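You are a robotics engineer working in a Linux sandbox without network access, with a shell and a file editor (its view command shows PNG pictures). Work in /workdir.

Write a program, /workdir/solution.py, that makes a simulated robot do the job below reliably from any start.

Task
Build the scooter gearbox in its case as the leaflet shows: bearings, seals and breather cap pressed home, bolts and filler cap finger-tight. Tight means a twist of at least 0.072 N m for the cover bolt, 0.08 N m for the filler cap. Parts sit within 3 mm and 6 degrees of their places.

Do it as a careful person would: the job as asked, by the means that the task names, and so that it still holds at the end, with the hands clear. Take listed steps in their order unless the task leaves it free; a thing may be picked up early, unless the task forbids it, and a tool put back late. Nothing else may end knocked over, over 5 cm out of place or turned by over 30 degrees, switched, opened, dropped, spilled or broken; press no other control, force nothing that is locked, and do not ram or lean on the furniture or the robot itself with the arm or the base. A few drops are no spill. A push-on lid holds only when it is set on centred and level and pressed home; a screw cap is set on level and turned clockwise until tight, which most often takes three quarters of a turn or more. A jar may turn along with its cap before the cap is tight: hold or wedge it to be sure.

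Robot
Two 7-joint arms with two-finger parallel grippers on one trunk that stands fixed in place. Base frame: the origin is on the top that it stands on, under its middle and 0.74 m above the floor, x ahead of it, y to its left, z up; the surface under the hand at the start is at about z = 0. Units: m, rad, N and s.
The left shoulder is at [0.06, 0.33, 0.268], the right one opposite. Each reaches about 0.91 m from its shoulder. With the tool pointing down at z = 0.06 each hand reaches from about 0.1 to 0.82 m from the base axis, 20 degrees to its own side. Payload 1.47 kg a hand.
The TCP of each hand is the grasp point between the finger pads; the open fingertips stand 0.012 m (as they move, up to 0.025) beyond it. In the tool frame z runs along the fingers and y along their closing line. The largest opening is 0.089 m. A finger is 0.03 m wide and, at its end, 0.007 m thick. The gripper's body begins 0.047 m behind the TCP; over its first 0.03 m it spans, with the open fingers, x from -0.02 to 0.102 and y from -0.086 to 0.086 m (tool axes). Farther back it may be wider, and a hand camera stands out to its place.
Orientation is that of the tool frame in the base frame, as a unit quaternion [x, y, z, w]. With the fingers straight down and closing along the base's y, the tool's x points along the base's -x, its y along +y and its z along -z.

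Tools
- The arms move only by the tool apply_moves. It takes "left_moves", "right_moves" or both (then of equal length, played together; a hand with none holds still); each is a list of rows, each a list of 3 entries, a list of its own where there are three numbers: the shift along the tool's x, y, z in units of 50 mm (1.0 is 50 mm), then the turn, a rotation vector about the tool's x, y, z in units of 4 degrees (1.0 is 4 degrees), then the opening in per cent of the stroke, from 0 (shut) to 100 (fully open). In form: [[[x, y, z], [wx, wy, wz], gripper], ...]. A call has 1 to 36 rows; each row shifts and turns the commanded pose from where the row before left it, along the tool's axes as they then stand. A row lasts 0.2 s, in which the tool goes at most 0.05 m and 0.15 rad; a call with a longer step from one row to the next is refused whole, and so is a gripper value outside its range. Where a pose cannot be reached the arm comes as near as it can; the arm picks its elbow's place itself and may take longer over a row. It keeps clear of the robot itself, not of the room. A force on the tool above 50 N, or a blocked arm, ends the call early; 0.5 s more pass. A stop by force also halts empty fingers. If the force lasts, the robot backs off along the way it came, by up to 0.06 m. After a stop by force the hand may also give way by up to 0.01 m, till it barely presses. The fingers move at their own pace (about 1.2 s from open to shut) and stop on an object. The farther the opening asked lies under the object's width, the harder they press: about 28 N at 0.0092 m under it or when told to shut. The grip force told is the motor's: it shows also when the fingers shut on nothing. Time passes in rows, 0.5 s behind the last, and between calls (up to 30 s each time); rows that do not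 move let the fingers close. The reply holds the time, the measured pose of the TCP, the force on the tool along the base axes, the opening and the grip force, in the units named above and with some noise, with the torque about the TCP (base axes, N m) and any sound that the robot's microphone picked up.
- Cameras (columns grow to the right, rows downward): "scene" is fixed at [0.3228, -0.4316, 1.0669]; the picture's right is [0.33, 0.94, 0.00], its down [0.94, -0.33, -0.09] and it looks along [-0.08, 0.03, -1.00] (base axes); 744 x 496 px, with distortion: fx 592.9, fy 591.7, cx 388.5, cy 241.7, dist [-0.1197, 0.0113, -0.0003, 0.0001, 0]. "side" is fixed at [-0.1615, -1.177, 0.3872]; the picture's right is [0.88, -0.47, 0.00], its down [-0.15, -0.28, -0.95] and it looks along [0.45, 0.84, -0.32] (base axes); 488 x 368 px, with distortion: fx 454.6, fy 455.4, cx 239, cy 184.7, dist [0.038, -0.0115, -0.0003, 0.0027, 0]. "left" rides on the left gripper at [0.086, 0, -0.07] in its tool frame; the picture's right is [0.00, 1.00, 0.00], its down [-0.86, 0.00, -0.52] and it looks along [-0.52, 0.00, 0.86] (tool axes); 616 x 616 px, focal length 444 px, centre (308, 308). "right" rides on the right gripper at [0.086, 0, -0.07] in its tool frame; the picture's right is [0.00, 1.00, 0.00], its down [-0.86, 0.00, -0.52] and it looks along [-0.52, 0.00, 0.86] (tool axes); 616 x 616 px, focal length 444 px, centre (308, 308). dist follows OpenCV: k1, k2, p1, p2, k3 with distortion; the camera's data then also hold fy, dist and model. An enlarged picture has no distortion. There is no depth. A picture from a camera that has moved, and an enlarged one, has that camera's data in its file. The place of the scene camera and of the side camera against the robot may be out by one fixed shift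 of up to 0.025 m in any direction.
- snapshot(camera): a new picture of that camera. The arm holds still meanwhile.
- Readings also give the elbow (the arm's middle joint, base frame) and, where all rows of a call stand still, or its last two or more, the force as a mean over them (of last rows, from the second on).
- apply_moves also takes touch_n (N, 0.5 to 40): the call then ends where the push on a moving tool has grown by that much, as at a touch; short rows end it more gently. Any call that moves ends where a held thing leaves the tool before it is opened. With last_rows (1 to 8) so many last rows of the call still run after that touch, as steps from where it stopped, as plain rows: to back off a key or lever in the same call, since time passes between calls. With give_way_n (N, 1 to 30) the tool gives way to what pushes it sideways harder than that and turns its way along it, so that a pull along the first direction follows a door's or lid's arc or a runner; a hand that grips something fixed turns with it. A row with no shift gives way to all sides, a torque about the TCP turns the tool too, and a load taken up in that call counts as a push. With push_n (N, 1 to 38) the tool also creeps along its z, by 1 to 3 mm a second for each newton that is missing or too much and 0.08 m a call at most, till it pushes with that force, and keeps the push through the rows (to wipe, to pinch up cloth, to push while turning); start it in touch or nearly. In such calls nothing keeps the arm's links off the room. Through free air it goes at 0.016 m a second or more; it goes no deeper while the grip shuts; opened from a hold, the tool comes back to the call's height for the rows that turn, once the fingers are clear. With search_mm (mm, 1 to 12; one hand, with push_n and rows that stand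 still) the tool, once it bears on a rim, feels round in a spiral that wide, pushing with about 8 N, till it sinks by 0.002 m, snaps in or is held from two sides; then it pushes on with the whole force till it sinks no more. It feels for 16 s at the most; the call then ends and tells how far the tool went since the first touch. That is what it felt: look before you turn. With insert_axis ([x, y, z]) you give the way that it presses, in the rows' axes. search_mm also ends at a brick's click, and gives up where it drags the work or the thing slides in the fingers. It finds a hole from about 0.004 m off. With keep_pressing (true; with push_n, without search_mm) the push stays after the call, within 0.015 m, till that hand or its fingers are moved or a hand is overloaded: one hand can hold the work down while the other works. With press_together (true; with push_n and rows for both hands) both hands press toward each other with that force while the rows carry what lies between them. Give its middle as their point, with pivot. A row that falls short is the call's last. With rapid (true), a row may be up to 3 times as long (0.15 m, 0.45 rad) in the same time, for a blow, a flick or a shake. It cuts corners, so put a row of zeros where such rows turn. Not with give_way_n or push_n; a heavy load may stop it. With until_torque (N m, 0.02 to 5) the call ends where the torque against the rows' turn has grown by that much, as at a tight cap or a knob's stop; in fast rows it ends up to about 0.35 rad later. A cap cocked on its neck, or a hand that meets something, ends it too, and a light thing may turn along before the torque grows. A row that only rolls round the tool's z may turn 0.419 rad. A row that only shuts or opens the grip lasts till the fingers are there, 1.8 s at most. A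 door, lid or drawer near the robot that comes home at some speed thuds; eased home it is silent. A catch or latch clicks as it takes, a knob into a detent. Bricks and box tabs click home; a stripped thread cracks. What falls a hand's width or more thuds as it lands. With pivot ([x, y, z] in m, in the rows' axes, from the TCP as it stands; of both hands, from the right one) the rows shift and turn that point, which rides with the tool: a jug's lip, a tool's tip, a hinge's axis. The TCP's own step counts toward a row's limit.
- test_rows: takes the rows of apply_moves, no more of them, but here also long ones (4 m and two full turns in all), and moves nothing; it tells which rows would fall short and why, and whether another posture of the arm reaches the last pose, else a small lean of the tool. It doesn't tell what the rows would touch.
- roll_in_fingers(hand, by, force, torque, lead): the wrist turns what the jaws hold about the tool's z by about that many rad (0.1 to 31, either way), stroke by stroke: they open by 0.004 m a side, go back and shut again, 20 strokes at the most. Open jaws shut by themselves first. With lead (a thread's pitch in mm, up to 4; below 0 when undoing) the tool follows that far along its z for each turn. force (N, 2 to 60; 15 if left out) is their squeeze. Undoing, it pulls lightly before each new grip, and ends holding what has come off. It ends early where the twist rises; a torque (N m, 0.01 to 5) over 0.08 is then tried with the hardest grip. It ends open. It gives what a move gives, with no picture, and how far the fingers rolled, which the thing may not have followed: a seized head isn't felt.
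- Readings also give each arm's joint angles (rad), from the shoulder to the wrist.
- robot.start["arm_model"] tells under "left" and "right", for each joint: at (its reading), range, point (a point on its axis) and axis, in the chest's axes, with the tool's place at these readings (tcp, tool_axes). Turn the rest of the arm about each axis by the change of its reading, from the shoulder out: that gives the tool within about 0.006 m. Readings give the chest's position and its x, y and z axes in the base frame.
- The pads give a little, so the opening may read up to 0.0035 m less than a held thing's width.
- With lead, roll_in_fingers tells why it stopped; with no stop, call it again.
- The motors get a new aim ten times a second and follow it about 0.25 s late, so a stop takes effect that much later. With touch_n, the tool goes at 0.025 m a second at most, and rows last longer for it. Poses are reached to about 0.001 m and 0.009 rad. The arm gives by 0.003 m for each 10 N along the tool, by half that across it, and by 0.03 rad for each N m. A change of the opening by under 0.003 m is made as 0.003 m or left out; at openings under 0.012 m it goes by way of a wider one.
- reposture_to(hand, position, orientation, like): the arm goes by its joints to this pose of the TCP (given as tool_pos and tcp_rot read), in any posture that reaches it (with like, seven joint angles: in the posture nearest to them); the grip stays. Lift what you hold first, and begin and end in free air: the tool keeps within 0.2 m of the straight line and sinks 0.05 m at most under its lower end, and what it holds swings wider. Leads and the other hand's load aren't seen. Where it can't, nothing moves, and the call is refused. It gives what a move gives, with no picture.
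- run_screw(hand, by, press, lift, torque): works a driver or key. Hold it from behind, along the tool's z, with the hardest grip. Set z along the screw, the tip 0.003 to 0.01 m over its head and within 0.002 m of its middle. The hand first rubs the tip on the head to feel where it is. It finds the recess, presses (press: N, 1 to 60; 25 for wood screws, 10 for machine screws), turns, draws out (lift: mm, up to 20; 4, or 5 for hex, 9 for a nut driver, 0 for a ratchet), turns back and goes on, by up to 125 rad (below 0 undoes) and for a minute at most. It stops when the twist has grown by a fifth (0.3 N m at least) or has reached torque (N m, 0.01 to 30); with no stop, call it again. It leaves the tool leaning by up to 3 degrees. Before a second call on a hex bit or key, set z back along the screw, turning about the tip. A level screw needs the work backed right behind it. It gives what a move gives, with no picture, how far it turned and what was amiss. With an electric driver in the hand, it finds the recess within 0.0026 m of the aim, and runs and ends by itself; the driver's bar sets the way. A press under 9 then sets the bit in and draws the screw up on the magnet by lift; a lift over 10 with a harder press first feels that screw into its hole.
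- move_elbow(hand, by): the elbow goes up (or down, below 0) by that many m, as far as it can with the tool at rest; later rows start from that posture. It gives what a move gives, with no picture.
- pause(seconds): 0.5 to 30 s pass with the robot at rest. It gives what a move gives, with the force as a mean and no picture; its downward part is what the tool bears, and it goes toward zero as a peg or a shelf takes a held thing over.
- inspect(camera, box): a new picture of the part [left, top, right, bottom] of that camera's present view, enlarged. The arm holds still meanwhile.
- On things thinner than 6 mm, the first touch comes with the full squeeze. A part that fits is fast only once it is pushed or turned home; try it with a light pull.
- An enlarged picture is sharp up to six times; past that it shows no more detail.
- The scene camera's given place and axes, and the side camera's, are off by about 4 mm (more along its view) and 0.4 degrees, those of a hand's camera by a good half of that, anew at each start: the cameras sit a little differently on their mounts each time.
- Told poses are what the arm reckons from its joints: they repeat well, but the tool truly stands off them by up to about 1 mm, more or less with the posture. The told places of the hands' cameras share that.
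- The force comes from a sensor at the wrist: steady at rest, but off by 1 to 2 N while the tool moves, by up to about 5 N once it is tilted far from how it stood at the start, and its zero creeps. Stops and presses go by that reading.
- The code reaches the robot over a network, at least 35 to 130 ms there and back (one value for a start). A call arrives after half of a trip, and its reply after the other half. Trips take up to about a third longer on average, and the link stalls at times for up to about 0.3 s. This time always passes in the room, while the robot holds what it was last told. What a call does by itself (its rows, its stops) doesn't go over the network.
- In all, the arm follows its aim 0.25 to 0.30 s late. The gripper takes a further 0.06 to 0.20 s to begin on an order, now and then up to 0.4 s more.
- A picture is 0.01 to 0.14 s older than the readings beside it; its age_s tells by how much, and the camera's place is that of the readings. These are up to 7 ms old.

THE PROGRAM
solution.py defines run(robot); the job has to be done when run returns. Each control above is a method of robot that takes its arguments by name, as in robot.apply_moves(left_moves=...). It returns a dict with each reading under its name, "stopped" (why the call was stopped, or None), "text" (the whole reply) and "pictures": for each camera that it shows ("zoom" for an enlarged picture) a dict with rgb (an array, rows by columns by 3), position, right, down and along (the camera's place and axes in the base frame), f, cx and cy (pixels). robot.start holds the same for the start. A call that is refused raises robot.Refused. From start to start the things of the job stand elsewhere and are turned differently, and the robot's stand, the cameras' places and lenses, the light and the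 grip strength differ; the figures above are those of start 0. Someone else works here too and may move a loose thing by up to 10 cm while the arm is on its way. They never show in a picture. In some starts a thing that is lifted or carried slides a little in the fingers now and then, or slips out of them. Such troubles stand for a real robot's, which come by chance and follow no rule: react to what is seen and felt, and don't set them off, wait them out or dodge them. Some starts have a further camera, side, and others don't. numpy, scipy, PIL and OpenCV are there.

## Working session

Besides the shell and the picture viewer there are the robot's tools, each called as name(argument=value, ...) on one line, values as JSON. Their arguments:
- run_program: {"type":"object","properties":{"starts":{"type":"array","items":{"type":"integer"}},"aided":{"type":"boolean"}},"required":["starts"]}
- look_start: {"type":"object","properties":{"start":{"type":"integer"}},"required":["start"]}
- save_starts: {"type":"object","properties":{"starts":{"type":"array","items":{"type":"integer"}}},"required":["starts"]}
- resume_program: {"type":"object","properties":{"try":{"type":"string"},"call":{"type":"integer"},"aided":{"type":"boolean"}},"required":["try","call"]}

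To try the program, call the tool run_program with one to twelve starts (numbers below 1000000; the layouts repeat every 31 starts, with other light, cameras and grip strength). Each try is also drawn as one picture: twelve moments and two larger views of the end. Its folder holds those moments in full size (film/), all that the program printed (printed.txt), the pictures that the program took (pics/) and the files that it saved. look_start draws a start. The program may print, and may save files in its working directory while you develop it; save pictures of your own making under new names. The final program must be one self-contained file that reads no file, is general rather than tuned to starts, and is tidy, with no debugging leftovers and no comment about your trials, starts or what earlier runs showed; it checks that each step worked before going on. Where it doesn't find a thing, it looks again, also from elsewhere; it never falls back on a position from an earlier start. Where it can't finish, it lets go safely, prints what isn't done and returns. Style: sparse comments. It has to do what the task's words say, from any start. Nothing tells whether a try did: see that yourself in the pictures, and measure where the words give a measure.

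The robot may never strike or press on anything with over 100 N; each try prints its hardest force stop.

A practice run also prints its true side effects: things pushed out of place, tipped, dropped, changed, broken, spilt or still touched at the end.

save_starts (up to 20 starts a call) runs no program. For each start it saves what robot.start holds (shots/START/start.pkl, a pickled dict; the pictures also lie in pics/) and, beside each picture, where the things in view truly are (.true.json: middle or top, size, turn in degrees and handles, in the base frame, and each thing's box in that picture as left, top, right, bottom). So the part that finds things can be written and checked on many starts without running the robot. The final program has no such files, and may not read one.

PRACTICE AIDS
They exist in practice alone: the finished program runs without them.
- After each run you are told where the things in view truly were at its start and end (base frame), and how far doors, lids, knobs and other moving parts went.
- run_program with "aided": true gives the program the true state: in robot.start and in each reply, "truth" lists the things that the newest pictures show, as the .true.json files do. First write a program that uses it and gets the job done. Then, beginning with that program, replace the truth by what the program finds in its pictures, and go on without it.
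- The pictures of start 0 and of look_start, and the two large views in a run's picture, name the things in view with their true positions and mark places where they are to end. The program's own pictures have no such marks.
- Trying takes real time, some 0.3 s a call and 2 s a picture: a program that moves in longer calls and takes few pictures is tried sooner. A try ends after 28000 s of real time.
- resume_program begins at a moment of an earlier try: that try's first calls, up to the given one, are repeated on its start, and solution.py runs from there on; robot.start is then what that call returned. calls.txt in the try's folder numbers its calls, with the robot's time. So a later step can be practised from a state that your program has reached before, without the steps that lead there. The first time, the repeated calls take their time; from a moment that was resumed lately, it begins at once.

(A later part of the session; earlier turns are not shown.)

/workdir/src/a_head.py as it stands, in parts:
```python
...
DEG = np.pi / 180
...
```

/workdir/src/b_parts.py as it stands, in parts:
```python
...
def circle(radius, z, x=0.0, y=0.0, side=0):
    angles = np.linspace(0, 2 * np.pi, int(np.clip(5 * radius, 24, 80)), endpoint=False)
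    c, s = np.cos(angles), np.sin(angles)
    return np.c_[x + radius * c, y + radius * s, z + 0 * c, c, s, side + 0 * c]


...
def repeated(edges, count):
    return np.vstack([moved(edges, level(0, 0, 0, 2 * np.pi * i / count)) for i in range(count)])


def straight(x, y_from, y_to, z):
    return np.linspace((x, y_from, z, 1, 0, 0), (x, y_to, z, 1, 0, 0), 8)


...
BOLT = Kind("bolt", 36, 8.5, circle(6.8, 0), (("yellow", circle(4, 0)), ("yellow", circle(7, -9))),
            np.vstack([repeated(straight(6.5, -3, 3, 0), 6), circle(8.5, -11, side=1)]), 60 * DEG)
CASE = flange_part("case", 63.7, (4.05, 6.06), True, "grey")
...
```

```bash
cd /workdir && cat src/e_bench.py src/f_job.py
```

```text
# The table

KIT = {CASE: 1, COVER: 1, GASKET: 1, FINAL_GEAR: 1, COUNTERSHAFT: 1, LARGE_BEARING: 1, MEDIUM_BEARING: 1,
       SMALL_BEARING: 1, OUTPUT_SEAL: 1, INPUT_SEAL: 1, FILLER: 1, WASHER: 1, BOLT: 4, DOWEL: 2, BREATHER: 1,
       OUTPUT_SHAFT: 1, INPUT_SHAFT: 1}
OUTLOOKS = ((120, -670, 0), (390, -670, 0), (390, -410, 20), (320, -420, 90), (390, -150, 110), (170, -150, 180))
TRAVEL_HEIGHT = 240.0


def outline(kind, place, top):
    """Discs (x, y, radius, top) that cover a thing."""
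    discs = [(0, 0, kind.radius)]
    if kind.period > np.pi:
        discs = [(*centre, LUG) for centre in BOLT_HOLES + DOWEL_HOLES]
        discs += [(*centre, radius + WALL) for centre, radius in CAVITY]
    return np.array([(*carry(place, (x, y, 0))[:2], radius, top) for x, y, radius in discs])


def room(tool, opening, discs):
    """The narrowest gap between the gripper and the discs that reach up to it."""
    x, y = np.abs(carry(inverse(tool), np.c_[discs[:, :2], 0 * discs[:, 0]])[:, None, :2] - [(0, 0), (60, 0)]).T
    tips = tool[2, 3] - tip_reach(opening)
    half = opening / 2
    gaps = [np.hypot(np.maximum(x[part] - depth, 0), np.maximum(y[part] - width, 0)) - discs[:, 2]
            + 2 * np.maximum(tips + height - discs[:, 3], 0)
            for part, depth, width, height in ((0, 15, half + 7, 0), (0, 11, half + 14, 8), (0, 20, half + 24, 38),
                                               (0, 20, half + 42, 48), (1, 42, 50, 68), (0, 45, 60, 95))]
    return float(np.min(gaps))


class Bench:
    """Keeps track of where the case and the loose parts are."""

    def __init__(self, hand):
        self.hand = hand
        self.case = None
        self.layer = (CASE, CASE.top)
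        self.built_up = CASE.top
        self.wanted = dict(KIT)
        self.loose = []

    def go_over(self, tool, flipped=False):
        """Goes to a pose from above."""
        hand = self.hand
        turn = wrap(yaw_of(hand.pose) - yaw_of(tool))
        if distance(hand.xyz, tool[:3, 3]) > 40 or abs(turn) > 0.2 or flipped != hand.flipped:
            hand.rise_to(TRAVEL_HEIGHT)
            hand.travel(pose((0, 0, max(TRAVEL_HEIGHT - tool[2, 3], 0))) @ tool, flipped)
        else:
            hand.rise_to(tool[2, 3])
        hand.line(tool, rest=1)

    def overlook(self, x, y, yaw):
        tool = upright(0, 0, 0, yaw, -15 * DEG)
        lens = np.array([x - 35 * np.cos(yaw), y - 35 * np.sin(yaw), 350])
        self.go_over(pose(lens - carry(tool, LENS)) @ tool)
        return [self.hand.view((left, 0, left + 390, 390)) for left in (0, 226)]

    def behind_case(self, view, place):
        eye, point = view.camera[:3, 3], place[:3, 3]
        sight = [eye + (point - eye) * (eye[2] - z) / (eye[2] - point[2]) for z in (point[2], max(point[2], 70))]
        return beyond_cavity(carry(inverse(self.case), sight)).min() < WALL

    def note(self, views, kinds):
        """Adds the parts that show in the views and are not yet accounted for."""
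        for kind in kinds:
            found = [(score, view, place) for view in views for score, place in search(view, kind)]
            for score, view, place in sorted(found, key=lambda entry: -entry[0]):
                if len(self.places(kind)) >= self.wanted[kind] or score < 0.45:
                    break
                if place[1, 3] > 10 or kind is not CASE and self.case is not None and self.behind_case(view, place):
                    continue
                discs = np.vstack([outline(*thing, 0) for thing in self.loose] + [(0, 1e3, 0, 0)])
                if (np.linalg.norm(discs[:, :2] - place[:2, 3], axis=1) > discs[:, 2] + min(kind.radius, 20) - 3).all():
                    if kind is WASHER:
                        place = best_turn(view, RAILS, place, np.pi)[1]
                    self.loose.append((kind, level(*place[:3, 3], yaw_of(place))))
                    if kind is CASE:
                        self.case = place

    def places(self, kind):
        return [place for other, place in self.loose if other is kind]

    def forget(self, place):
        self.loose = [thing for thing in self.loose if thing[1] is not place]

    def survey(self, shift=0.0):
        views = [view for x, y, yaw in OUTLOOKS for view in self.overlook(x + shift, y + shift, yaw * DEG)]
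        self.loose = [thing for thing in self.loose if thing[0] is CASE]
        self.note(views, [kind for kind in KIT if len(self.places(kind)) < self.wanted[kind]])

    def calibrate(self):
        """Finds the camera's true place on the hand by turning the wrist over the case."""
        hand, (x, y, _) = self.hand, self.case[:3, 3]
        yaws = bearing_of((x, y)) + np.array([45, 135, 225, 315]) * DEG
        self.go_over(upright(x, y, 235, yaws[0]))
        views = []
        for height, yaw in zip([235] * 4 + [130] * 4, [*yaws, *yaws[::-1]]):
            hand.line(upright(x, y, height, yaw), rest=1)
            views.append(hand.view())
        places = [place for view in views[:4] for _, place in search(view, CASE, level(x, y, CASE.top), 30)[:1]]
        if len(places) < 4:
            raise Trouble("the case does not show from all sides")
        case = level(*np.mean(places, 0)[:2, 3], CASE.top, yaw_of(places[0]))
        offsets = [(case - place)[:3, 3] @ view.camera[:3, :3] for view, place in zip(views, places)]
        hand.mount[:] = hand.mount @ pose(np.mean(offsets, 0))
        for count, reaches in ((4, (3, 2, 1, 0.5)), (8, (1.5, 1, 0.6))):
            case, share = fit(views[:count], CASE.edges, case, (5, 5, 0.01, 0.005, 0.005, 0.03), reaches,
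                              (3, 3, 5, 0.01, 0.01, 1e-6))
        note("calibrated", share, hand.mount[:3, 3], turn_of(hand.mount) / DEG)
        if share < 0.6:
            raise Trouble("the views of the case disagree")
        self.case = case
        lens = np.mean([inverse(view.tool) @ view.told for view in views], 0)
        hand.lens = pose(lens[:3, 3], turn_of(lens))

    def where(self, kind):
        """The last known pose of a loose part; looks round again if there is none."""
        for shift in (0, 50, -50):
            if self.places(kind):
                break
            self.survey(shift)
        if not self.places(kind):
            raise GiveUp(f"the {kind.name} is nowhere to be seen")
        return self.places(kind)[0]

    def obstacles(self, apart_from):
        """Discs for all that stands round a place; the leaflet is taken to stand close behind the parts."""
        discs = [outline(kind, place, kind.top) for kind, place in self.loose if place is not apart_from]
        discs += [[(*carry(self.case, (*centre, 0))[:2], 9, self.built_up) for centre in (INPUT, OUTPUT)]]
        back = max(apart_from[0, 3] + 40, self.case[0, 3] + 235)
        discs += [[(back + 1000 + 0.3 * z, apart_from[1, 3], 1000, z + 20) for z in range(0, 200, 20)]]
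        return np.vstack(discs + [(*SHOULDER[:2], 70, 300)])


# Handling

@dataclass(frozen=True)
class Grasp:
    """The fingertips go depth below the part's top and close on width, at a spot and in one of the turns."""
    depth: float
    width: float
    turns: tuple = tuple(range(0, 360, 10))
    spot: tuple = (0.0, 0.0)
    play: float = 12.0


GRASPS = {
    LARGE_BEARING: Grasp(6.5, 39.6), MEDIUM_BEARING: Grasp(6, 34.6), SMALL_BEARING: Grasp(5.5, 31.6),
    OUTPUT_SHAFT: Grasp(28, 16.6), INPUT_SHAFT: Grasp(28, 14.7), COUNTERSHAFT: Grasp(10.5, 14.7),
    FINAL_GEAR: Grasp(8.5, 30), WASHER: Grasp(4.5, 26, (90, 270)), DOWEL: Grasp(12.5, 12),
    GASKET: Grasp(3.2, 6, (-2,), (-3.0, -49.5)), COVER: Grasp(-1.5, 42.2, (90, 270), OUTPUT),
    BOLT: Grasp(6.5, 13, tuple(range(30, 360, 60)), play=10),
    OUTPUT_SEAL: Grasp(5.5, 31.5), INPUT_SEAL: Grasp(5.5, 25.5), BREATHER: Grasp(9, 14.5), FILLER: Grasp(10, 24.5),
}
PROBES = [(0.0, 0.0)] + [(radius * np.cos(angle), radius * np.sin(angle)) for radius in (1.0, 2.0)
                         for angle in np.array([0, 180, 120, 300, 240, 60]) * DEG + radius * 30 * DEG]


class Fitter:
    def __init__(self, robot):
        self.hand = Hand(robot, "right")
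        self.bench = Bench(self.hand)
        self.kind = None
        self.held = None

    def grasp_pose(self, kind, place, yaw, above=0.0):
        grasp = GRASPS[kind]
        x, y, z = carry(place, (*grasp.spot, -grasp.depth))
        return upright(x, y, z + tip_reach(grasp.width) + above, yaw)

    def best_yaw(self, kind, place):
        grasp, discs = GRASPS[kind], self.bench.obstacles(place)

        def merit(yaw):
            tool = self.grasp_pose(kind, place, yaw)
            gap = room(tool, grasp.width + grasp.play, discs)
            wrist = abs(wrist_angle(tool[:2, 3], yaw, cramped(tool[:3, 3])))
            return min(gap, 15) - 100 * max(wrist - 2.6, 0) - 0.5 * wrist

        return max(yaw_of(place) + np.array(grasp.turns) * DEG, key=merit)

    def look_closely(self, kind, place):
        """The part's pose as seen from just above it, or None."""
        view = self.hand.view_of(carry(place, ((0, 0, 0), (0, 0, -kind.height))), kind.radius + 14)
        for _, guess in search(view, kind, place, 14)[:1]:
            found, share = fit([view], kind.edges, guess, (2, 2, 0.1, 0.004, 0.004, 0.1 if kind.period else 1e-3))
            note("look", kind.name, found[:3, 3] - place[:3, 3], found[2, 3] - kind.top, share)
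            if share > 0.4:
                return found
        return None

    def pick(self, kind):
        hand, bench, grasp = self.hand, self.bench, GRASPS[kind]
        known = bench.where(kind)
        above = grasp.depth + (45 if kind.radius < 50 else 110)
        yaw = self.best_yaw(kind, known)
        hand.asked = grasp.width + grasp.play
        bench.go_over(self.grasp_pose(kind, known, yaw, above), cramped(self.grasp_pose(kind, known, yaw)[:3, 3]))
        place = self.look_closely(kind, known)
        if place is None:
            bench.forget(known)
            bench.note(bench.overlook(*known[:2, 3], yaw), [kind])
            raise Trouble(f"the {kind.name} is no longer where it was")
        if len(grasp.turns) < 10 and kind.period:
            yaw += wrap(yaw_of(place) - yaw_of(known), kind.period)
        tool = self.grasp_pose(kind, place, yaw)
        hand.line(pose((0, 0, abs(grasp.depth) + 12)) @ tool, step=15, touch_n=5)
        if hand.line(tool, step=3, rest=1, touch_n=5):
            raise Trouble(f"the fingers met something beside the {kind.name}")
        dev_reference(self, kind, place)
        hand.grip(0)
        note("grip", hand.opening, hand.xyz - tool[:3, 3])
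        if abs(hand.opening - grasp.width) > 2.5:
            raise Trouble(f"the fingers missed the {kind.name}")
        self.kind = kind
        self.held = inverse(hand.pose) @ place
        bench.forget(known)
        hand.shift(z=25, step=5)

    def check_hold(self):
        """Measures how the part sits in the fingers; its depth is only changed if it has clearly slid."""
        hand, kind = self.hand, self.kind
        view = hand.view_of(carry(hand.pose @ self.held, kind.edges[:, :3]), 5)
        expected = hand.pose @ self.held
        turn = 0.05 if kind.period else 1e-3
        place, share = fit([view], kind.edges, expected, (1, 1, 1, 0.02, 0.02, turn), (4, 2, 1, 0.5, 0.25)[2 * (kind.radius < 50):])
        free = inverse(hand.pose) @ place
        if abs(place[2, 3] - expected[2, 3]) < 1 and kind.radius < 50:
            place, share = fit([view], kind.edges, expected, (1, 1, 0.01, 0.02, 0.02, turn))
        new = inverse(hand.pose) @ place
        note("hold", self.held[:3, 3], free[:3, 3], new[:3, 3], new[:2, 2] / DEG, share, (inverse(hand.pose) @ view.told)[:3, 3])
        self.held = new

    def locate(self):
        """Measures the case anew from where the hand now is, by its uppermost layer."""
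        kind, height = self.bench.layer
        place = self.bench.case @ level(0, 0, height - CASE.top)
        found, share = fit([self.hand.view()], kind.edges, place, (1, 1, 0.5, 0.002, 0.002, 0.003), (1.5, 0.7, 0.35))
        note("locate", found[:3, 3] - place[:3, 3], (yaw_of(found) - yaw_of(place)) / DEG, share)
        return found @ level(0, 0, CASE.top - height)

    def holding_at(self, home, yaw, x=0.0, y=0.0, above=0.0):
        """The tool pose that holds the part level over its home; a round part may be turned to suit a bearing."""
        if self.kind.period < np.pi:
            home = level(*home[:3, 3], yaw - yaw_of(inverse(self.held)))
        return pose((x, y, above)) @ home @ inverse(self.held)

    @property
    def top(self):
        return (self.hand.pose @ self.held)[:3, 3]

    def feed(self, height, limit=6.0):
        """Lowers the part in small steps, giving way sideways, until its top is at a height or it bears."""
        hand, free = self.hand, self.hand.force
        for _ in range(int(self.top[2] - height) + 8):
            push = hand.force - free
            if self.top[2] < height + 0.4 or push[2] > limit:
                break
            hand.shift(*0.2 * push[:2] * (np.hypot(*push[:2]) > 1), -1.3)
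        note("fed", self.top[2] - height, hand.force - free)

    def line_up(self, tool):
        """Goes to a pose just short of a seat and makes sure that the part's foot is centred there."""
        hand, foot = self.hand, carry(self.held, (0, 0, -self.kind.height))
        for _ in range(4):
            hand.line(tool, step=3, touch_n=6)
            note("lined", carry(hand.pose, foot) - carry(tool, foot))
            if distance(carry(hand.pose, foot), carry(tool, foot)) < 0.4:
                break
            hand.shift(z=3)

    def enter(self, home, yaw, mouth, stop, limit=6.0, bite=3.5):
        """Takes the part into a seat whose mouth it meets at a height over its home, and on down to stop."""
        for x, y in PROBES:
            self.line_up(self.holding_at(home, yaw, x, y, mouth + 2))
            self.feed(home[2, 3] + stop, limit)
            if self.top[2] < home[2, 3] + max(mouth - bite, stop + 1.2):
                return
            self.hand.rise_to(self.holding_at(home, yaw, above=mouth + 4)[2, 3], step=2)
            self.check_hold()
        raise Trouble(f"the {self.kind.name} does not go into its seat")

    def bring(self, spot, height, yaw, mouth):
        """Brings the held part to just short of its seat and measures both; gives the part's pose when home."""
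        hand, bench = self.hand, self.bench
        offset = level(*spot, height - CASE.top)
        home = bench.case @ offset
        bench.go_over(self.holding_at(home, yaw, above=bench.built_up + self.kind.height + 12 - height),
                      cramped(self.holding_at(home, yaw)[:3, 3]))
        self.check_hold()
        home = self.locate() @ offset
        hand.line(self.holding_at(home, yaw, above=mouth + 5), step=15, rest=1, touch_n=6)
        return self.locate() @ offset

    def let_go(self, play=4.0):
        hand = self.hand
        hand.ease()
        hand.grip(hand.opening + play)
        hand.shift(z=abs(GRASPS[self.kind].depth) + 10, step=5)
        self.bench.wanted[self.kind] -= 1
        self.kind = None

    def press(self, top, yaw, opening):
        """Presses a part home with the fingertips."""
        hand = self.hand
        tool = upright(*top + (0, 0, tip_reach(opening)), yaw)
        hand.grip(opening)
        hand.line(pose((0, 0, -3)) @ tool, step=1.5, touch_n=4)
        note("touch", hand.tips - top[2])
        for force in (15, 28, 38, 46):
            if not hand.snapped:
                hand.bear_down(force)
                note("press", hand.tips - top[2], hand.force, hand.snapped)
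        hand.line(pose((0, 0, 8)) @ tool, step=5)
```

```bash
cd /workdir && cat src/z_dev.py dev/build.py dev/m1.py dev/m5.py dev/m6.py dev/show.sh dev/mont.py dev/off.py
```

```text
import sys, time, json, pickle, base64, zlib
np.set_printoptions(precision=2, suppress=True, linewidth=200)
LOG = open('log.txt', 'w')
def fmt(a):
    if isinstance(a, (float, np.floating)): return f'{a:.2f}'
    return str(a)
ERR = open('err.txt', 'w')
def note(*a):
    if a and isinstance(a[0], str) and a[0] == 'err': ERR.write(f'{SPY[0].n} ' + ' '.join(f'{x:.2f}' for x in np.r_[a[1], a[2]]) + '\n'); ERR.flush(); return
    LOG.write('   ' + ' '.join(fmt(x) for x in a) + '\n'); LOG.flush()
JOINTS = []
class Spy:
    def __init__(self, robot, n):
        self._r, self.n = robot, n
        self.start, self.Refused = robot.start, robot.Refused
    def __getattr__(self, name):
        def call(**k):
            try: r = getattr(self._r, name)(**k)
            except self.Refused as e:
                LOG.write(f'{self.n} {name} REFUSED {e}\n'); raise
            self.n += 1
            s = f'{self.n} {name[:6]}'
            for key, v in k.items():
                if key.endswith('_moves'):
                    s += f' {key[0]}{len(v)} d={np.round(50*np.sum([x[0] for x in v],0),1)} w={np.round(4*np.sum([x[1] for x in v],0),1)} g={v[-1][2]*.888:.1f}'
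                elif key not in ('position', 'orientation', 'like', 'hand', 'camera'): s += f' {key}={v}'
            if 'right_tool_pos' in r and name not in ('inspect', 'snapshot'):
                R = Rotation.from_quat(r['right_tcp_rot']).as_matrix()
                s += f" -> t={r['t']:.0f} p={np.round(1000*np.array(r['right_tool_pos']),1)} yaw={yaw_of(R)/DEG:.1f} tilt={np.round(R[:2,2]/DEG,1)} F={np.round(r['right_force'],1)} T={np.round(r['right_torque'],2)} o={1000*r['right_opening']:.1f}/{r['right_grip_force']:.0f}"
                if JOINTS: s += f" q={np.round(r['right_joint angles'],2)}"
            if r.get('stopped'): s += " STOP " + r['stopped'].replace('the force on the tool changed by as much as was asked', 'touch').split('; the commanded pose now')[0]
            extra = [l for l in r['text'].split('\n') if l.strip() and not l.startswith(('t:', 'left_', 'right_', 'chest', 'truth', 'stopped')) and 'joints allow' not in l]
            if name not in ('inspect', 'snapshot') and extra: s += ' || ' + ' '.join(extra)[:400]
            LOG.write(s + '\n'); LOG.flush()
            return r
        return call
KINDS = {k.name: k for k in KIT}
def freeze(f):
    b = f.bench
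    d = dict(lens=f.hand.lens, aim=f.hand.aim, mount=f.hand.mount, asked=f.hand.asked, held=f.held, kind=f.kind and f.kind.name,
             loose=[(k.name, p) for k, p in b.loose], wanted={k.name: n for k, n in b.wanted.items()},
             bench={k: v for k, v in vars(b).items() if k not in ('hand', 'loose', 'wanted')},
             own={k: v for k, v in vars(f).items() if k not in ('hand', 'bench', 'kind', 'held', 'other')})
    d['bench']['layer'] = (b.layer[0].name, b.layer[1])
    return base64.b64encode(zlib.compress(pickle.dumps(d, 2))).decode()
def thaw(f, text):
    d = pickle.loads(zlib.decompress(base64.b64decode(text))); b = f.bench
    f.hand.lens = d.get('lens', pose((85.3, -0.39, -69.68), np.array([.05, .145, .087]) * DEG) @ pose(turn=Rotation.from_matrix(LENS_AXES).as_rotvec()))
    f.hand.aim = d['aim']; f.hand.mount[:] = d['mount']; f.hand.asked = d['asked']; f.held = d['held']; f.kind = KINDS.get(d['kind'])
    b.loose = [(KINDS[k], p) for k, p in d['loose']]; b.wanted = {KINDS[k]: n for k, n in d['wanted'].items()}
    vars(b).update(d['bench']); vars(f).update(d['own'])
    b.layer = (KINDS.get(b.layer[0], b.layer[0]), b.layer[1])
def mark(f, name):
    f.hand.stay(1)
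    with open('state.jsonl', 'a') as o: o.write(json.dumps(dict(name=name, call=f.hand.robot.n, state=freeze(f))) + '\n')
    LOG.write(f'===== {name} at call {f.hand.robot.n}\n'); LOG.flush()
def begin(robot):
    f = Fitter(Spy(robot, RESUME['call'] if RESUME else 0))
    if RESUME: thaw(f, RESUME['state'])
    SPY.append(f.hand.robot)
    return f
def save(view, name, items=(), scale=1):
    im = np.ascontiguousarray(np.clip(view.rgb[..., ::-1], 0, 255).astype(np.uint8))
    im = cv2.resize(im, None, fx=scale, fy=scale, interpolation=cv2.INTER_CUBIC)
    for edges, place in items:
        for u in view.sighted(edges, place)[2]:
            cv2.circle(im, tuple(np.round(((u + .5) * scale - .5) * 16).astype(int)), 12, (0, 255, 0), -1, cv2.LINE_AA, 4)
    cv2.imwrite(name + '.jpg', im)
_fit = fit
SPY = []
def fit(views, edges, start, *a, **k):
    r = _fit(views, edges, start, *a, **k)
    if len(views) <= 2 and not (len(a) > 1 and a[1] == (3, 1.5)) and SPY:
        save(views[0], f'fit_{SPY[0].n:04d}', [(edges, r[0])])
        with open('fits.jsonl', 'a') as o: o.write(json.dumps(dict(n=SPY[0].n, kind=[k.name for k in KIT if k.edges is edges], by=sys._getframe(1).f_code.co_name, start=start.tolist(), found=r[0].tolist(), share=r[1], told=views[0].told.tolist(), tool=views[0].tool.tolist(), mount=views[0].mount.tolist(), others=[v.told.tolist() for v in views[1:]])) + '\n')
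    return r

def dev_reference(f, kind, place):
    v = f.hand.view_of(carry(place, kind.edges[:, :3]), 5)
    r, share = fit([v], kind.edges, place, (1, 1, 1, 0.02, 0.02, 0.05 if kind.period else 1e-3))
    note('ref', r[:3, 3] - place[:3, 3], r[:2, 2] / DEG, share)

def tr(f, *names):
    for t in f.hand.robot.snapshot(camera='right').get('truth', []):
        if any(n in t['name'] for n in names): note('T', t['name'], t['centre'], t['yaw'], t['tilt'], t['foot_top_z'])

START0 = {'arm_model': {'left': {'at': [0.71681, -0.08762, 0.23143, 1.73817, 0.02007, 1.48842, -2.19545], 'range': [[-3.05433, 3.05433], [-2.02458, 2.05949], [-3.05433, 3.05433], [-0.05236, 3.15905], [-3.05433, 3.05433], [-1.65806, 3.10669], [-3.05433, 3.05433]], 'point': [[0.06, 0.33, 0.0], [0.06, 0.33, 0.0], [0.0407, 0.3468, 0.2919], [0.0711, 0.3043, 0.2964], [0.2733, 0.0214, 0.3455], [0.2733, 0.0214, 0.3455], [0.3178, -0.0402, 0.2486]], 'axis': [[0.0, 0.0, -1.0], [0.657, 0.7539, 0.0], [0.066, -0.0575, -0.9962], [0.8118, 0.5836, 0.0201], [-0.5831, 0.8083, 0.0819], [0.811, 0.5851, 0.0], [-0.0003, 0.0003, 1.0]], 'slides': [False, False, False, False, False, False, False], 'tcp': [0.3178, -0.0403, 0.0988], 'tool_axes': [[-1.0, -0.0003, -0.0003], [-0.0003, 1.0, -0.0003], [0.0003, -0.0003, -1.0]]}, 'right': {'at': [-1.5139, -0.2618, -0.03246, 1.97885, -0.0082, 1.42593, 1.59994], 'range': [[-3.05433, 3.05433], [-2.02458, 2.05949], [-3.05433, 3.05433], [-0.05236, 3.15905], [-3.05433, 3.05433], [-1.65806, 3.10669], [-3.05433, 3.05433]], 'point': [[0.06, -0.33, 0.0], [0.06, -0.33, 0.0], [0.0557, -0.2543, 0.283], [0.0569, -0.305, 0.2966], [0.0656, -0.655, 0.3234], [0.0656, -0.655, 0.3234], [0.0676, -0.7308, 0.2263]], 'axis': [[0.0, 0.0, 1.0], [0.9984, 0.0569, 0.0], [-0.0147, 0.2584, 0.9659], [0.9996, 0.0256, 0.0084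], [0.0265, -0.989, -0.1458], [0.9996, 0.0267, 0.0003], [0.0003, 0.0015, -1.0]], 'slides': [False, False, False, False, False, False, False], 'tcp': [0.0677, -0.7306, 0.0765], 'tool_axes': [[-1.0, 0.0024, -0.0003], [0.0024, 1.0, 0.0015], [0.0003, 0.0015, -1.0]]}}, 'chest position': [-0.0, -0.0001, 0.2678]}
def dev_arm(side): return Arm(START0, side)
"""build.py main.py [try mark]"""
import sys,json,glob
src=''.join(open(f).read() for f in sorted(glob.glob('/workdir/src/[a-y]_*.py')))
res=None
if len(sys.argv)>2:
    d=glob.glob(f'/workdir/runs/{sys.argv[2]}*')[0]
    res=[r for r in map(json.loads,open(d+'/state.jsonl')) if r['name']==sys.argv[3]][-1]
    print(d.split('/')[-1],'call',res['call'])
open('/workdir/solution.py','w').write(src+f'RESUME = {res!r}\n'+open('/workdir/src/z_dev.py').read()+open(sys.argv[1]).read())
import py_compile; py_compile.compile('/workdir/solution.py',cfile='/tmp/x.pyc',doraise=True)
def run(robot):
    f = begin(robot); hand, bench = f.hand, f.bench
    left = Hand(hand.robot, 'left')
    left.rise_to(390); left.line(upright(320,170,400,-20*DEG))
    bench.survey()
    bench.calibrate()
    mark(f, 'start')
    for kind, spot, turn in ((SMALL_BEARING, INPUT, 0), (MEDIUM_BEARING, COUNTER, 180), (LARGE_BEARING, OUTPUT, 180)):
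        f.pick(kind)
        yaw = yaw_of(bench.case) + turn * DEG
        home = f.bring(spot, 15.7 + kind.height, yaw, 8)
        hand.snapped = False
        f.enter(home, yaw, 8, 8.8 - kind.height + GRASPS[kind].depth)
        f.let_go(3)
        f.press(home[:3, 3], yaw, 0)
        mark(f, kind.name)
    for kind, spot, turn, z in ((OUTPUT_SHAFT, OUTPUT, 180, 112), (INPUT_SHAFT, INPUT, 0, 100), (COUNTERSHAFT, COUNTER, 180, 71)):
        f.pick(kind)
        yaw = yaw_of(bench.case) + turn * DEG
        home = f.bring(spot, z, yaw, 8 if z > 80 else 14)
        f.enter(home, yaw, 8, 0.5)
        f.let_go(6)
        bench.built_up = 112
        tr(f, 'shaft')
        mark(f, kind.name)
    f.pick(FINAL_GEAR)
    home = f.bring(OUTPUT, 66, yaw, 68)
    mark(f, 'final gear above')
    f.enter(home, yaw, 68, 62)
    f.enter(home, yaw, 19, -2)
    f.let_go(6)
    tr(f, 'shaft', 'gear')
    mark(f, 'final gear')
    f.pick(WASHER)
    home = f.bring(COUNTER, 61, yaw, 12)
    f.enter(home, yaw, 12, 3)
    f.let_go(6)
    tr(f, 'shaft', 'gear', 'washer')
    mark(f, 'washer')
    f.pick(DOWEL)
    yaw = yaw_of(bench.case) + 285 * DEG
    home = f.bring(DOWEL_HOLES[0], 73, yaw, 9)
    mark(f, 'dowel above')
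    f.enter(home, yaw, 8.7, 0, 15)
    tr(f, 'dowel')
    f.let_go(6)
    tr(f, 'dowel')
def run(robot):
    f = begin(robot); hand, bench = f.hand, f.bench
    f.pick(DOWEL)
    yaw = yaw_of(bench.case) + 105 * DEG
    home = f.bring(DOWEL_HOLES[1], 73.6, yaw, 8)
    f.enter(home, yaw, 8, 4.5, 8, 1.0)
    tr(f, 'dowel')
    f.let_go(6)
    hand.grip(0)
    hand.line(upright(*home[:2, 3], 73 + 24.2 + 2, yaw), step=1.5, touch_n=4)
    for force in (20, 30, 40):
        hand.bear_down(force)
        note('press', hand.tips, hand.force)
    hand.ease()
    hand.shift(z=40, step=5)
    tr(f, 'dowel')
    mark(f, 'dowel 2')
    f.pick(GASKET)
    yaw = yaw_of(bench.case)
    home = f.bring((0, 0), 65.7, yaw, 8)
    mark(f, 'gasket above')
    f.check_hold()
    f.enter(home, yaw, 10, 3, 2)
    tr(f, 'gasket')
    f.let_go(6)
    hand.rise_to(150)
    tr(f, 'gasket')
    bench.layer = (GASKET, 65.7)
    f.locate()
    mark(f, 'gasket')
    f.pick(COVER)
    home = f.bring((0, 0), 71.7, yaw, 46.3)
    mark(f, 'cover above')
    f.check_hold()
    f.enter(home, yaw, 46.3, 37)
    tr(f, 'cover')
    f.enter(home, yaw, 34.3, 11)
    tr(f, 'cover')
    mark(f, 'cover low')
    f.feed(70, 10)
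    tr(f, 'cover')
    f.let_go(6)
    hand.rise_to(150)
    tr(f, 'cover')
    bench.layer = (COVER, 71.7)
    f.locate()
    mark(f, 'cover')
def run(robot):
    f = begin(robot); hand, bench = f.hand, f.bench
    JOINTS.append(1)
    bench.layer = (COVER, 71.1)
    f.pick(BOLT)
    hand.shift(z=10, step=5)
    spot = BOLT_HOLES[0]
    yaw = bearing_of(carry(bench.case, (*spot, 0))) + np.pi
    home = f.bring(spot, 99.7, yaw, 7.4)
    mark(f, 'bolt above')
    f.enter(home, yaw, 7.4, -2, 4)
    tr(f, 'bolt')
    hand.ease()
    mark(f, 'bolt in')
    hand.use('roll_in_fingers', hand='right', by=6.3, force=15, torque=0.1, lead=1.25)
    note(hand.reply['text'][-600:], [k for k in hand.reply])
    tr(f, 'bolt')
    save(hand.view_of(carry(home, (0,0,-10)), 30), 'b1')
    hand.use('roll_in_fingers', hand='right', by=31, force=15, torque=0.1, lead=1.25)
    tr(f, 'bolt')
    save(hand.view_of(carry(home, (0,0,-10)), 30), 'b2')
    hand.aim = hand.pose
    mark(f, 'bolt rolled')
#!/bin/bash
# show.sh run [from-call] [to-call]: condensed log
f=$(ls -d /workdir/runs/$1*|head -1)/log.txt
awk -v a=${2:-0} -v b=${3:-99999} '/^[0-9]+ /{n=$1} n>=a && n<=b' $f | grep -v -E '^[0-9]+ (inspec|snapsh|repost ->.*o=[0-9./]*$)' | sed -E 's/ w=\[-?0\. +-?0\. +-?0\. *\]//; s/ w=\[ *-?0\. +-?0\. +-?0\. *\]//; s/apply_ //; s/ +/ /g; s/stopped in row/row/; s/ \(right hand\)//' | cut -c1-${W:-220}
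import sys, cv2, numpy as np, os
out=sys.argv[1]; cols=int(sys.argv[2]); sz=int(sys.argv[3]); fs=sys.argv[4:]
ims=[]
for f in fs:
    im=cv2.imread(f); h,w=im.shape[:2]; s=sz/max(h,w); im=cv2.resize(im,(int(w*s),int(h*s)),interpolation=cv2.INTER_AREA)
    c=np.zeros((sz,sz,3),np.uint8); c[:im.shape[0],:im.shape[1]]=im
    cv2.putText(c,os.path.basename(f)[:-4],(5,18),0,0.55,(0,255,255),1); ims.append(c)
while len(ims)%cols: ims.append(ims[0]*0)
cv2.imwrite(out,np.vstack([np.hstack(ims[i:i+cols]) for i in range(0,len(ims),cols)]))
import json,glob,os,sys
SRC=['a_head','b_parts','c_vision','d_hand']
for n in SRC: exec(compile(open(f'/workdir/src/{n}.py').read(),n,'exec'))
def load(png,mount=None):
    d=json.load(open(png[:-4]+'.json')); d['rgb']=cv2.imread(png)[...,::-1]
    d.setdefault('cx',308); d.setdefault('cy',308); d.setdefault('f',444)
    v=View(d,None,np.eye(4) if mount is None else mount); v.name=png
    L=np.eye(4); L[:3,:3]=LENS_AXES; L[:3,3]=(85.3,-.39,-69.7)
    L[:3,:3]=Rotation.from_matrix(LENS_AXES).as_matrix()
    v.tool=v.told@inverse(L)
    return v
def truth(s):
    out=[]
    for f in glob.glob(f'/workdir/shots/{s%31}/pics/*.true.json'):
        for t in json.load(open(f))['things']:
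            if not any(o['name']==t['name'] and np.allclose(o['centre'],t['centre'],atol=.002) for o in out): out.append(t)
    return out
def draw(v,items,out=None,scale=1):
    im=np.ascontiguousarray(np.clip(v.rgb[...,::-1],0,255).astype(np.uint8))
    im=cv2.resize(im,None,fx=scale,fy=scale,interpolation=cv2.INTER_CUBIC)
    for edges,place,col in items:
        for u in v.project(carry(place,edges[:,:3])):
            if abs(u).max()<5000: cv2.circle(im,tuple(np.round(((u+.5)*scale-.5)*16).astype(int)),12,col,-1,cv2.LINE_AA,4)
    if out: cv2.imwrite(out,im)
    return im
import pickle,base64,zlib
def state(run,name=None):
    d=glob.glob(f'/workdir/runs/{run}*')[0]
    r=[r for r in map(json.loads,open(d+'/state.jsonl')) if name in (None,r['name'])][-1]
    return pickle.loads(zlib.decompress(base64.b64decode(r['state'])))
def pics(run,kind='zoom'): return sorted(glob.glob(glob.glob(f'/workdir/runs/{run}*')[0]+f'/pics/*{kind}.png'))
def plan_img(v,frame,half,step,rs=()):
    p=Plan(v,frame,half,step); im=np.ascontiguousarray(np.clip(p.rgb[...,::-1]*p.valid[...,None],0,255).astype(np.uint8))
    for r in rs: cv2.circle(im,(p.middle*16,p.middle*16),int(r/step*16),(0,255,0),1,cv2.LINE_AA,4)
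    return im
def refine(obs,make,p0,steps,reach=(1.0,.5,.3)):
    """obs: [(view, pose, spread)], make(params)->edges; alternate pose fits and a joint solve."""
    from scipy.optimize import least_squares
    p=np.array(p0,float); poses=[o[1] for o in obs]
    for rc in np.repeat(reach,2):
        data=[]
        E=make(p)
        for (v,_,sp),pl in zip(obs,poses):
            idx=np.array([len(v.sighted(E[i:i+1],pl)[0])>0 for i in range(len(E))])
            pts,n,off,w=v.match(E,pl,rc); tgt=(v.project(pts)*n).sum(1)+off
            data.append((idx,n,tgt,w,v.grain(pl[:3,3])))
        def res(x):
            E=make(x[:len(p)]); out=[(x[:len(p)]-p0)/steps*0.3]
            for k,((v,st,sp),pl,(idx,n,tgt,w,g)) in enumerate(zip(obs,poses,data)):
                d=x[len(p)+6*k:len(p)+6*k+6]; P=pl@pose(d[:3],d[3:])
                r=((v.project(carry(P,E[idx,:3]))*n).sum(1)-tgt)*g/0.05*np.sqrt(w); r=r/np.sqrt(np.sqrt(1+(r/2)**2))
                c=inverse(st)@P; out+= [r,np.r_[c[:3,3],turn_of(c)]/sp]
            return np.concatenate(out)
        s=least_squares(res,np.r_[p,np.zeros(6*len(obs))],x_scale=np.r_[steps,np.tile([.1,.1,.1,.002,.002,.002],len(obs))],max_nfev=15)
        p=s.x[:len(p)]; poses=[pl@pose(s.x[len(p)+6*k:][:3],s.x[len(p)+6*k:][3:6]) for k,pl in enumerate(poses)]
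    return p,poses
np.set_printoptions(precision=2,suppress=True,linewidth=200)
```

```bash
cd /workdir && python - <<'E'
p='src/b_parts.py'
s=open(p).read()
s=s.replace("""np.vstack([repeated(straight(6.5, -3, 3, 0), 6), circle(8.5, -11, side=1)]), 60 * DEG)""",
"""np.vstack([repeated(straight(6.07, -2.6, 2.6, 0), 6), circle(8.47, -9.34, side=1),
                       circle(8.47, -10.26, side=1), circle(3.8, -33.6, side=1)]), 60 * DEG)""")
open(p,'w').write(s)
E
python dev/build.py dev/m6.py 021_start0 'cover'; ls runs | tail -12; ls start0/pics
```

```text
021_start0 call 773
014_start0
015_start0
015_start5
015_start9
016_start0
017_start0
018_start0
019_start0
020_start0
021_start0
022_start0
023_start0
000_left.json
000_left.png
000_right.json
000_right.png
000_scene.json
000_scene.png
000_side.json
000_side.png
```

View /workdir/start0/pics/000_scene.png

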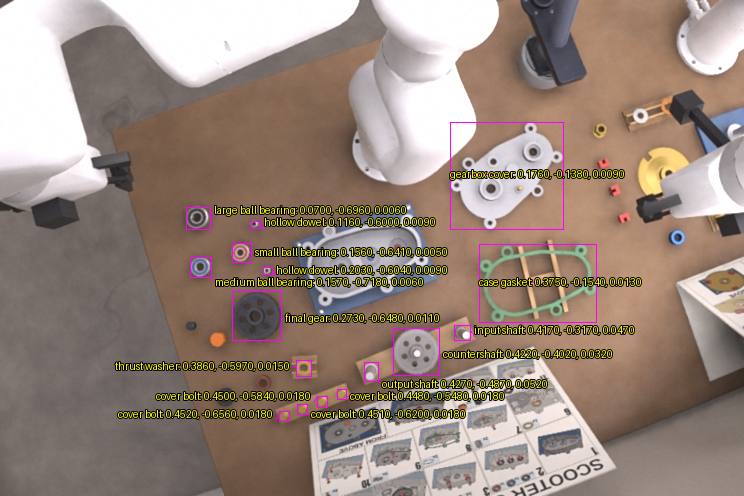

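resume_program(try="021_start0", call=773, aided=true)

```text
start 0: the program ran to its end; ended at 943 s after 37 calls; force stops 0; side effects: gb bolt0 is still touched; picture: runs/024_start0/film.png
truly, at the start (base frame, m): input shaft middle [0.417, -0.317, 0.047], turned -87.0 degrees; countershaft middle [0.422, -0.402, 0.032], turned -87.0 degrees; output shaft middle [0.427, -0.487, 0.052], turned -87.0 degrees; final gear middle [0.273, -0.648, 0.011], turned -94.0 degrees; thrust washer middle [0.386, -0.597, 0.015], turned -106.0 degrees; hollow dowel middle [0.116, -0.6, 0.009], turned -68.0 degrees; hollow dowel middle [0.203, -0.604, 0.009], turned -57.0 degrees; case gasket middle [0.375, -0.154, 0.013], turned -97.0 degrees; gearbox cover middle [0.176, -0.138, 0.009], turned -68.0 degrees; small ball bearing middle [0.156, -0.641, 0.005], turned -98.0 degrees; medium ball bearing middle [0.157, -0.718, 0.006], turned -82.0 degrees; large ball bearing middle [0.07, -0.696, 0.006], turned -77.0 degrees; cover bolt middle [0.448, -0.548, 0.018], turned -88.0 degrees; cover bolt middle [0.45, -0.584, 0.018], turned -88.0 degrees; cover bolt middle [0.451, -0.62, 0.018], turned -88.0 degrees; cover bolt middle [0.452, -0.656, 0.018], turned -88.0 degrees
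truly, at the end (base frame, m): input shaft middle [0.24, -0.373, 0.059], turned 94.0 degrees; output shaft middle [0.24, -0.477, 0.066], turned -87.0 degrees; hollow dowel middle [0.298, -0.413, 0.065], turned 36.0 degrees; hollow dowel middle [0.179, -0.475, 0.065], turned -161.0 degrees; case gasket middle [0.239, -0.432, 0.065], turned -90.0 degrees; gearbox cover middle [0.238, -0.432, 0.074], turned -90.0 degrees; cover bolt middle [0.285, -0.518, 0.072], turned 120.0 degrees; cover bolt middle [0.45, -0.584, 0.018], turned -88.0 degrees; cover bolt middle [0.451, -0.62, 0.018], turned -88.0 degrees; cover bolt middle [0.452, -0.656, 0.018], turned -88.0 degrees; small oil seal middle [0.389, -0.675, 0.005], turned -103.0 degrees; large oil seal middle [0.391, -0.748, 0.005], turned -85.0 degrees; filler cap middle [0.29, -0.725, 0.011], turned -95.0 degrees; breather cap middle [0.252, -0.766, 0.008], turned -117.0 degrees; washer rest middle [0.386, -0.597, 0.007], turned -106.0 degrees; shaft holder middle [0.421, -0.402, 0.007], turned -87.0 degrees
```

```bash
cd /workdir && W=420 dev/show.sh 024 && ls runs/024_start0 && python dev/mont.py /tmp/m.jpg 3 450 runs/024_start0/fit_*.jpg runs/024_start0/b?.jpg
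```

```text
774 r3 d=[ 0.1 0.4 -90. ] g=23.0 -> t=886 p=[ 241.2 -477.3 240.2] yaw=0.1 tilt=[-0. 0.3] F=[ 0. -0.4 0.3] T=[ 0.02 -0.04 -0.02] o=22.8/0 q=[-0.72 -0.88 0.02 2.7 0.02 1.33 2.43]
775 repost -> t=889 p=[ 448.5 -549.9 240.3] yaw=90.1 tilt=[0.2 0. ] F=[-0.9 -0.5 0. ] T=[ 0.06 -0.15 -0.01] o=22.8/0 q=[-0.5 -0.09 -0.01 2.1 0. 1.12 1.05]
776 r5 d=[ 0. 0. 134.2] g=23.0 -> t=891 p=[ 448.6 -549.4 105.5] yaw=90.2 tilt=[0.2 0. ] F=[-0.5 -0.5 0. ] T=[ 0.06 -0.09 -0.02] o=22.8/0 q=[-0.49 0.1 -0.02 2.3 0. 0.74 1.05]
 look bolt [-1.43 -0.04 0.09] 0.09 0.85
778 r3 d=[ 0.1 1.4 32.9] w=[ 0. 0. -2.2] g=23.0 touch_n=5 -> t=894 p=[ 448.2 -549.8 72.6] yaw=91.9 tilt=[-0. 0.2] F=[-0.7 -0.4 0. ] T=[ 0.04 -0.11 -0.02] o=22.8/0 q=[-0.49 0.18 -0.02 2.33 0.01 0.64 1.02]
779 r8 d=[ 0. 0. 18.5] g=23.0 touch_n=5 -> t=896 p=[ 447.5 -549.3 54.5] yaw=91.9 tilt=[-0. 0.2] F=[-0.4 -0.5 0.2] T=[ 0.06 -0.08 -0.02] o=22.8/0 q=[-0.49 0.22 -0.02 2.33 0.01 0.59 1.01]
 ref [-0.15 0.18 -0.08] [-0.71 0.29] 0.80
781 r2 d=[0. 0. 0.] g=0.0 -> t=898 p=[ 447.6 -549.3 54.7] yaw=91.9 tilt=[-0. 0.2] F=[-0.5 -0.5 0.2] T=[ 0.04 -0.1 -0.02] o=12.9/28 q=[-0.49 0.22 -0.02 2.33 0.01 0.59 1.01]
 grip 12.90 [-0.21 0.01 0.31]
782 r6 d=[ 0. 0. -25.] g=0.0 -> t=899 p=[ 447.6 -549.6 79.8] yaw=91.9 tilt=[-0. 0.2] F=[-0.9 -0.4 -0.1] T=[ 0.05 -0.15 -0.02] o=12.9/28 q=[-0.49 0.16 -0.03 2.32 0.01 0.66 1.01]
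783 r3 d=[ 0. 0. -10.] g=0.0 -> t=901 p=[ 448.1 -549.5 89.9] yaw=91.9 tilt=[-0. 0.2] F=[-0.5 -0.2 0. ] T=[ 0.02 -0.09 -0.03] o=12.9/27 q=[-0.49 0.14 -0.03 2.31 0.01 0.69 1.02]
784 r4 d=[ 0. 0. -150.6] g=0.0 -> t=902 p=[ 447.1 -549. 240.3] yaw=91.9 tilt=[-0. 0.2] F=[-0.4 -0.4 -0.4] T=[ 0.04 -0.08 -0.02] o=12.9/28 q=[-0.48 -0.09 -0.04 2.1 -0. 1.13 1.02]
785 repost -> t=904 p=[ 285.7 -519. 239.9] yaw=140.0 tilt=[-0.6 0.2] F=[-0.8 -0.3 0.2] T=[ 0.02 -0.13 -0.02] o=12.9/28 q=[-0.7 -0.62 0.01 2.55 0. 1.22 0. ]
786 r3 d=[ 0.5 -0.3 61.5] g=0.0 -> t=905 p=[ 285.6 -518.2 178.2] yaw=140.0 tilt=[-0.6 0.2] F=[-0.8 -0.6 0.1] T=[ 0.08 -0.13 -0.02] o=12.9/28 q=[-0.7 -0.56 0. 2.69 -0. 1.01 0. ]
 hold [ 0.03 -0.18 18.61] [-0.67 -0.15 19.16] [-0.2 -0.15 18.61] [-0.34 -0.05] 0.85 [ 85.28 -0.35 -69.68]
 locate [-0.49 0.58 0.01] -0.03 0.58
789 r5 d=[-0.2 -0.2 47.9] w=[ 0.3 0.1 -0. ] g=0.0 touch_n=6 -> t=908 p=[ 284.8 -518. 130.2] yaw=140.0 tilt=[-0.2 0.2] F=[-0.6 -0.5 0.1] T=[ 0.06 -0.11 -0.01] o=12.9/28 q=[-0.69 -0.47 -0. 2.79 -0. 0.83 0. ]
 locate [-0.52 0.46 0.22] -0.01 0.50
791 r1 d=[0. 0. 0.] g=0.0 -> t=909 p=[ 285. -518.1 130.5] yaw=140.0 tilt=[-0.2 0.2] F=[-0.4 -0.4 0. ] T=[ 0.03 -0.08 -0.01] o=12.9/29 q=[-0.69 -0.47 -0. 2.79 -0. 0.83 0. ]
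===== bolt above at call 791
792 r1 d=[0.1 0.1 2.8] g=0.0 touch_n=6 -> t=910 p=[ 285.2 -518.2 128.2] yaw=140.0 tilt=[-0.2 0.2] F=[-0.5 -0.5 0. ] T=[ 0.05 -0.09 -0.01] o=12.9/28 q=[-0.69 -0.46 -0. 2.79 -0. 0.82 0. ]
 lined [ 0.2 -0.08 0.4 ]
793 r1 d=[0. 0. 1.3] g=0.0 -> t=911 p=[ 285.3 -518.3 125.8] yaw=140.0 tilt=[-0.2 0.2] F=[-0.6 -0.5 -0.2] T=[ 0.06 -0.09 -0.02] o=12.9/28 q=[-0.69 -0.46 -0. 2.79 -0. 0.81 0. ]
794 r1 d=[0. 0. 1.3] g=0.0 -> t=912 p=[ 285.2 -518.1 124.8] yaw=140.0 tilt=[-0.2 0.2] F=[-0.7 -0.5 0.1] T=[ 0.06 -0.12 -0.01] o=12.9/28 q=[-0.69 -0.45 -0. 2.79 -0. 0.81 0. ]
795 r1 d=[0. 0. 1.3] g=0.0 -> t=913 p=[ 285.2 -518.2 123.4] yaw=140.0 tilt=[-0.2 0.2] F=[-0.6 -0.5 0.1] T=[ 0.04 -0.13 -0.02] o=12.9/28 q=[-0.69 -0.45 -0. 2.8 -0. 0.8 0. ]
796 r1 d=[0. 0. 1.3] g=0.0 -> t=913 p=[ 285.4 -518.2 122.5] yaw=140.0 tilt=[-0.2 0.2] F=[-0.4 -0.3 -0.3] T=[ 0.01 -0.09 -0.02] o=12.9/28 q=[-0.69 -0.45 -0. 2.8 -0. 0.8 0. ]
797 r1 d=[0. 0. 1.3] g=0.0 -> t=914 p=[ 285.3 -518.1 121.2] yaw=140.0 tilt=[-0.2 0.2] F=[-0.5 -0.5 -0.1] T=[ 0.02 -0.12 -0.01] o=12.9/27 q=[-0.69 -0.45 -0. 2.8 -0. 0.79 0. ]
798 r1 d=[0. 0. 1.3] g=0.0 -> t=915 p=[ 285.2 -518.2 120. ] yaw=140.0 tilt=[-0.2 0.2] F=[-0.3 -0.2 0.1] T=[-0.01 -0.08 -0.02] o=12.9/28 q=[-0.69 -0.44 -0. 2.8 -0. 0.79 0. ]
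799 r1 d=[0. 0. 1.3] g=0.0 -> t=916 p=[ 285.3 -518.4 119. ] yaw=140.0 tilt=[-0.2 0.2] F=[-0.2 -0.5 -0.3] T=[-0.03 -0.13 -0.02] o=12.9/28 q=[-0.69 -0.44 -0. 2.8 -0. 0.78 0. ]
800 r1 d=[0. 0. 1.3] g=0.0 -> t=917 p=[ 285.6 -518.4 117.7] yaw=140.0 tilt=[-0.1 0. ] F=[ 0.3 -1.1 0.2] T=[ 0.03 -0.12 -0.02] o=12.9/28 q=[-0.69 -0.44 -0. 2.8 -0. 0.78 0. ]
801 r1 d=[0. 0. 1.3] g=0.0 -> t=918 p=[ 285.6 -518.6 116.3] yaw=140.0 tilt=[-0.2 0.2] F=[ 0.5 -0.9 0.4] T=[ 0.02 -0.06 -0.02] o=12.9/28 q=[-0.69 -0.43 -0. 2.81 -0. 0.77 0. ]
 fed -0.10 [ 1. -0.4 0.4]
 T cover bolt [0.285, -0.517, 0.079] -40.00 0 [0.061, 0.097]
 T cover bolt [0.45, -0.584, 0.018] -88.00 0 [0.0, 0.036]
 T cover bolt [0.451, -0.62, 0.018] -88.00 0 [0.0, 0.036]
 T cover bolt [0.452, -0.656, 0.018] -88.00 0 [0.0, 0.036]
803 r1 d=[0. 0. 0.] g=0.0 -> t=918 p=[ 285.7 -518.6 116.3] yaw=140.0 tilt=[-0.2 0.2] F=[-0.2 -0.6 0. ] T=[ 0.02 -0.13 -0.01] o=12.9/28 q=[-0.69 -0.43 -0. 2.8 -0. 0.77 0. ]
===== bolt in at call 803
804 roll_i by=6.3 force=15 torque=0.1 lead=1.25 -> t=939 p=[ 283.8 -518.2 113.4] yaw=119.7 tilt=[-0.3 0. ] F=[-0.6 -0.2 0.4] T=[ 0.03 -0.07 -0.02] o=0.0/23 q=[-0.83 -0.44 0.14 2.81 0.08 0.76 0.29] STOP the grip shut on nothing || fingers rolled: 3.491 strokes: 2
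 , -0.545, -0.065, 2.044, -0.033, 1.644, -2.897]
left_elbow: [-0.023, 0.3969, 0.5461]
right_tool_pos: [0.2838, -0.5182, 0.1134]
right_tcp_rot: [0.865, -0.502, -0.002, 0.001]
right_force: [-0.6, -0.2, 0.4]
right_mean force: [-0.25, -0.18, 1.06]
right_torque: [0.03, -0.07, -0.02]
right_opening: 0.0
right_grip_force: 22.7
right_joint angles: [-0.831, -0.435, 0.145, 2.813, 0.082, 0.763, 0.29]
right_elbow: [0.0142, -0.2691, 0.5561]
chest position: [-0.0, -0.0001, 0.2678]
chest axes: [[1.0, 0.0, 0.0], [0.0, 1.0, 0.0], [0.0, 0.0, 1.0]]
fingers rolled: 3.491
strokes: 2
stopped: the grip shut on nothing ['stopped', 'text', 't', 'left_tool_pos', 'left_tcp_rot', 'left_force', 'left_mean force', 'left_torque', 'left_opening', 'left_grip_force', 'left_joint angles', 'left_elbow', 'right_tool_pos', 'right_tcp_rot', 'right_force', 'right_mean force', 'right_torque', 'right_opening', 'right_grip_force', 'right_joint angles', 'right_elbow', 'chest position', 'chest axes', 'fingers rolled', 
 T cover bolt [0.285, -0.518, 0.072] 120.00 0 [0.054, 0.089]
 T cover bolt [0.45, -0.584, 0.018] -88.00 0 [0.0, 0.036]
 T cover bolt [0.451, -0.62, 0.018] -88.00 0 [0.0, 0.036]
 T cover bolt [0.452, -0.656, 0.018] -88.00 0 [0.0, 0.036]
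807 roll_i by=31 force=15 torque=0.1 lead=1.25 -> t=942 p=[ 283.9 -518.2 113.4] yaw=119.7 tilt=[-0.3 0. ] F=[-0.6 -0.4 0.3] T=[ 0.04 -0.09 -0.02] o=0.0/22 q=[-0.83 -0.44 0.14 2.81 0.08 0.76 0.29] STOP the jaws are shut, and hold nothing || fingers rolled: 0.0 strokes: 0
 T cover bolt [0.285, -0.518, 0.072] 120.00 0 [0.054, 0.089]
 T cover bolt [0.45, -0.584, 0.018] -88.00 0 [0.0, 0.036]
 T cover bolt [0.451, -0.62, 0.018] -88.00 0 [0.0, 0.036]
 T cover bolt [0.452, -0.656, 0.018] -88.00 0 [0.0, 0.036]
810 r1 d=[0. 0. 0.] g=0.0 -> t=943 p=[ 283.9 -518.2 113.4] yaw=119.7 tilt=[-0.3 0. ] F=[-0.6 -0.3 0.4] T=[ 0.04 -0.09 -0.02] o=0.0/23 q=[-0.83 -0.44 0.14 2.81 0.08 0.76 0.29]
===== bolt rolled at call 810
b1.jpg
b2.jpg
calls.txt
err.txt
film
film.png
fit_0777.jpg
fit_0780.jpg
fit_0787.jpg
fit_0788.jpg
fit_0790.jpg
fits.jsonl
log.txt
pics
printed.txt
solution.py
state.jsonl
```

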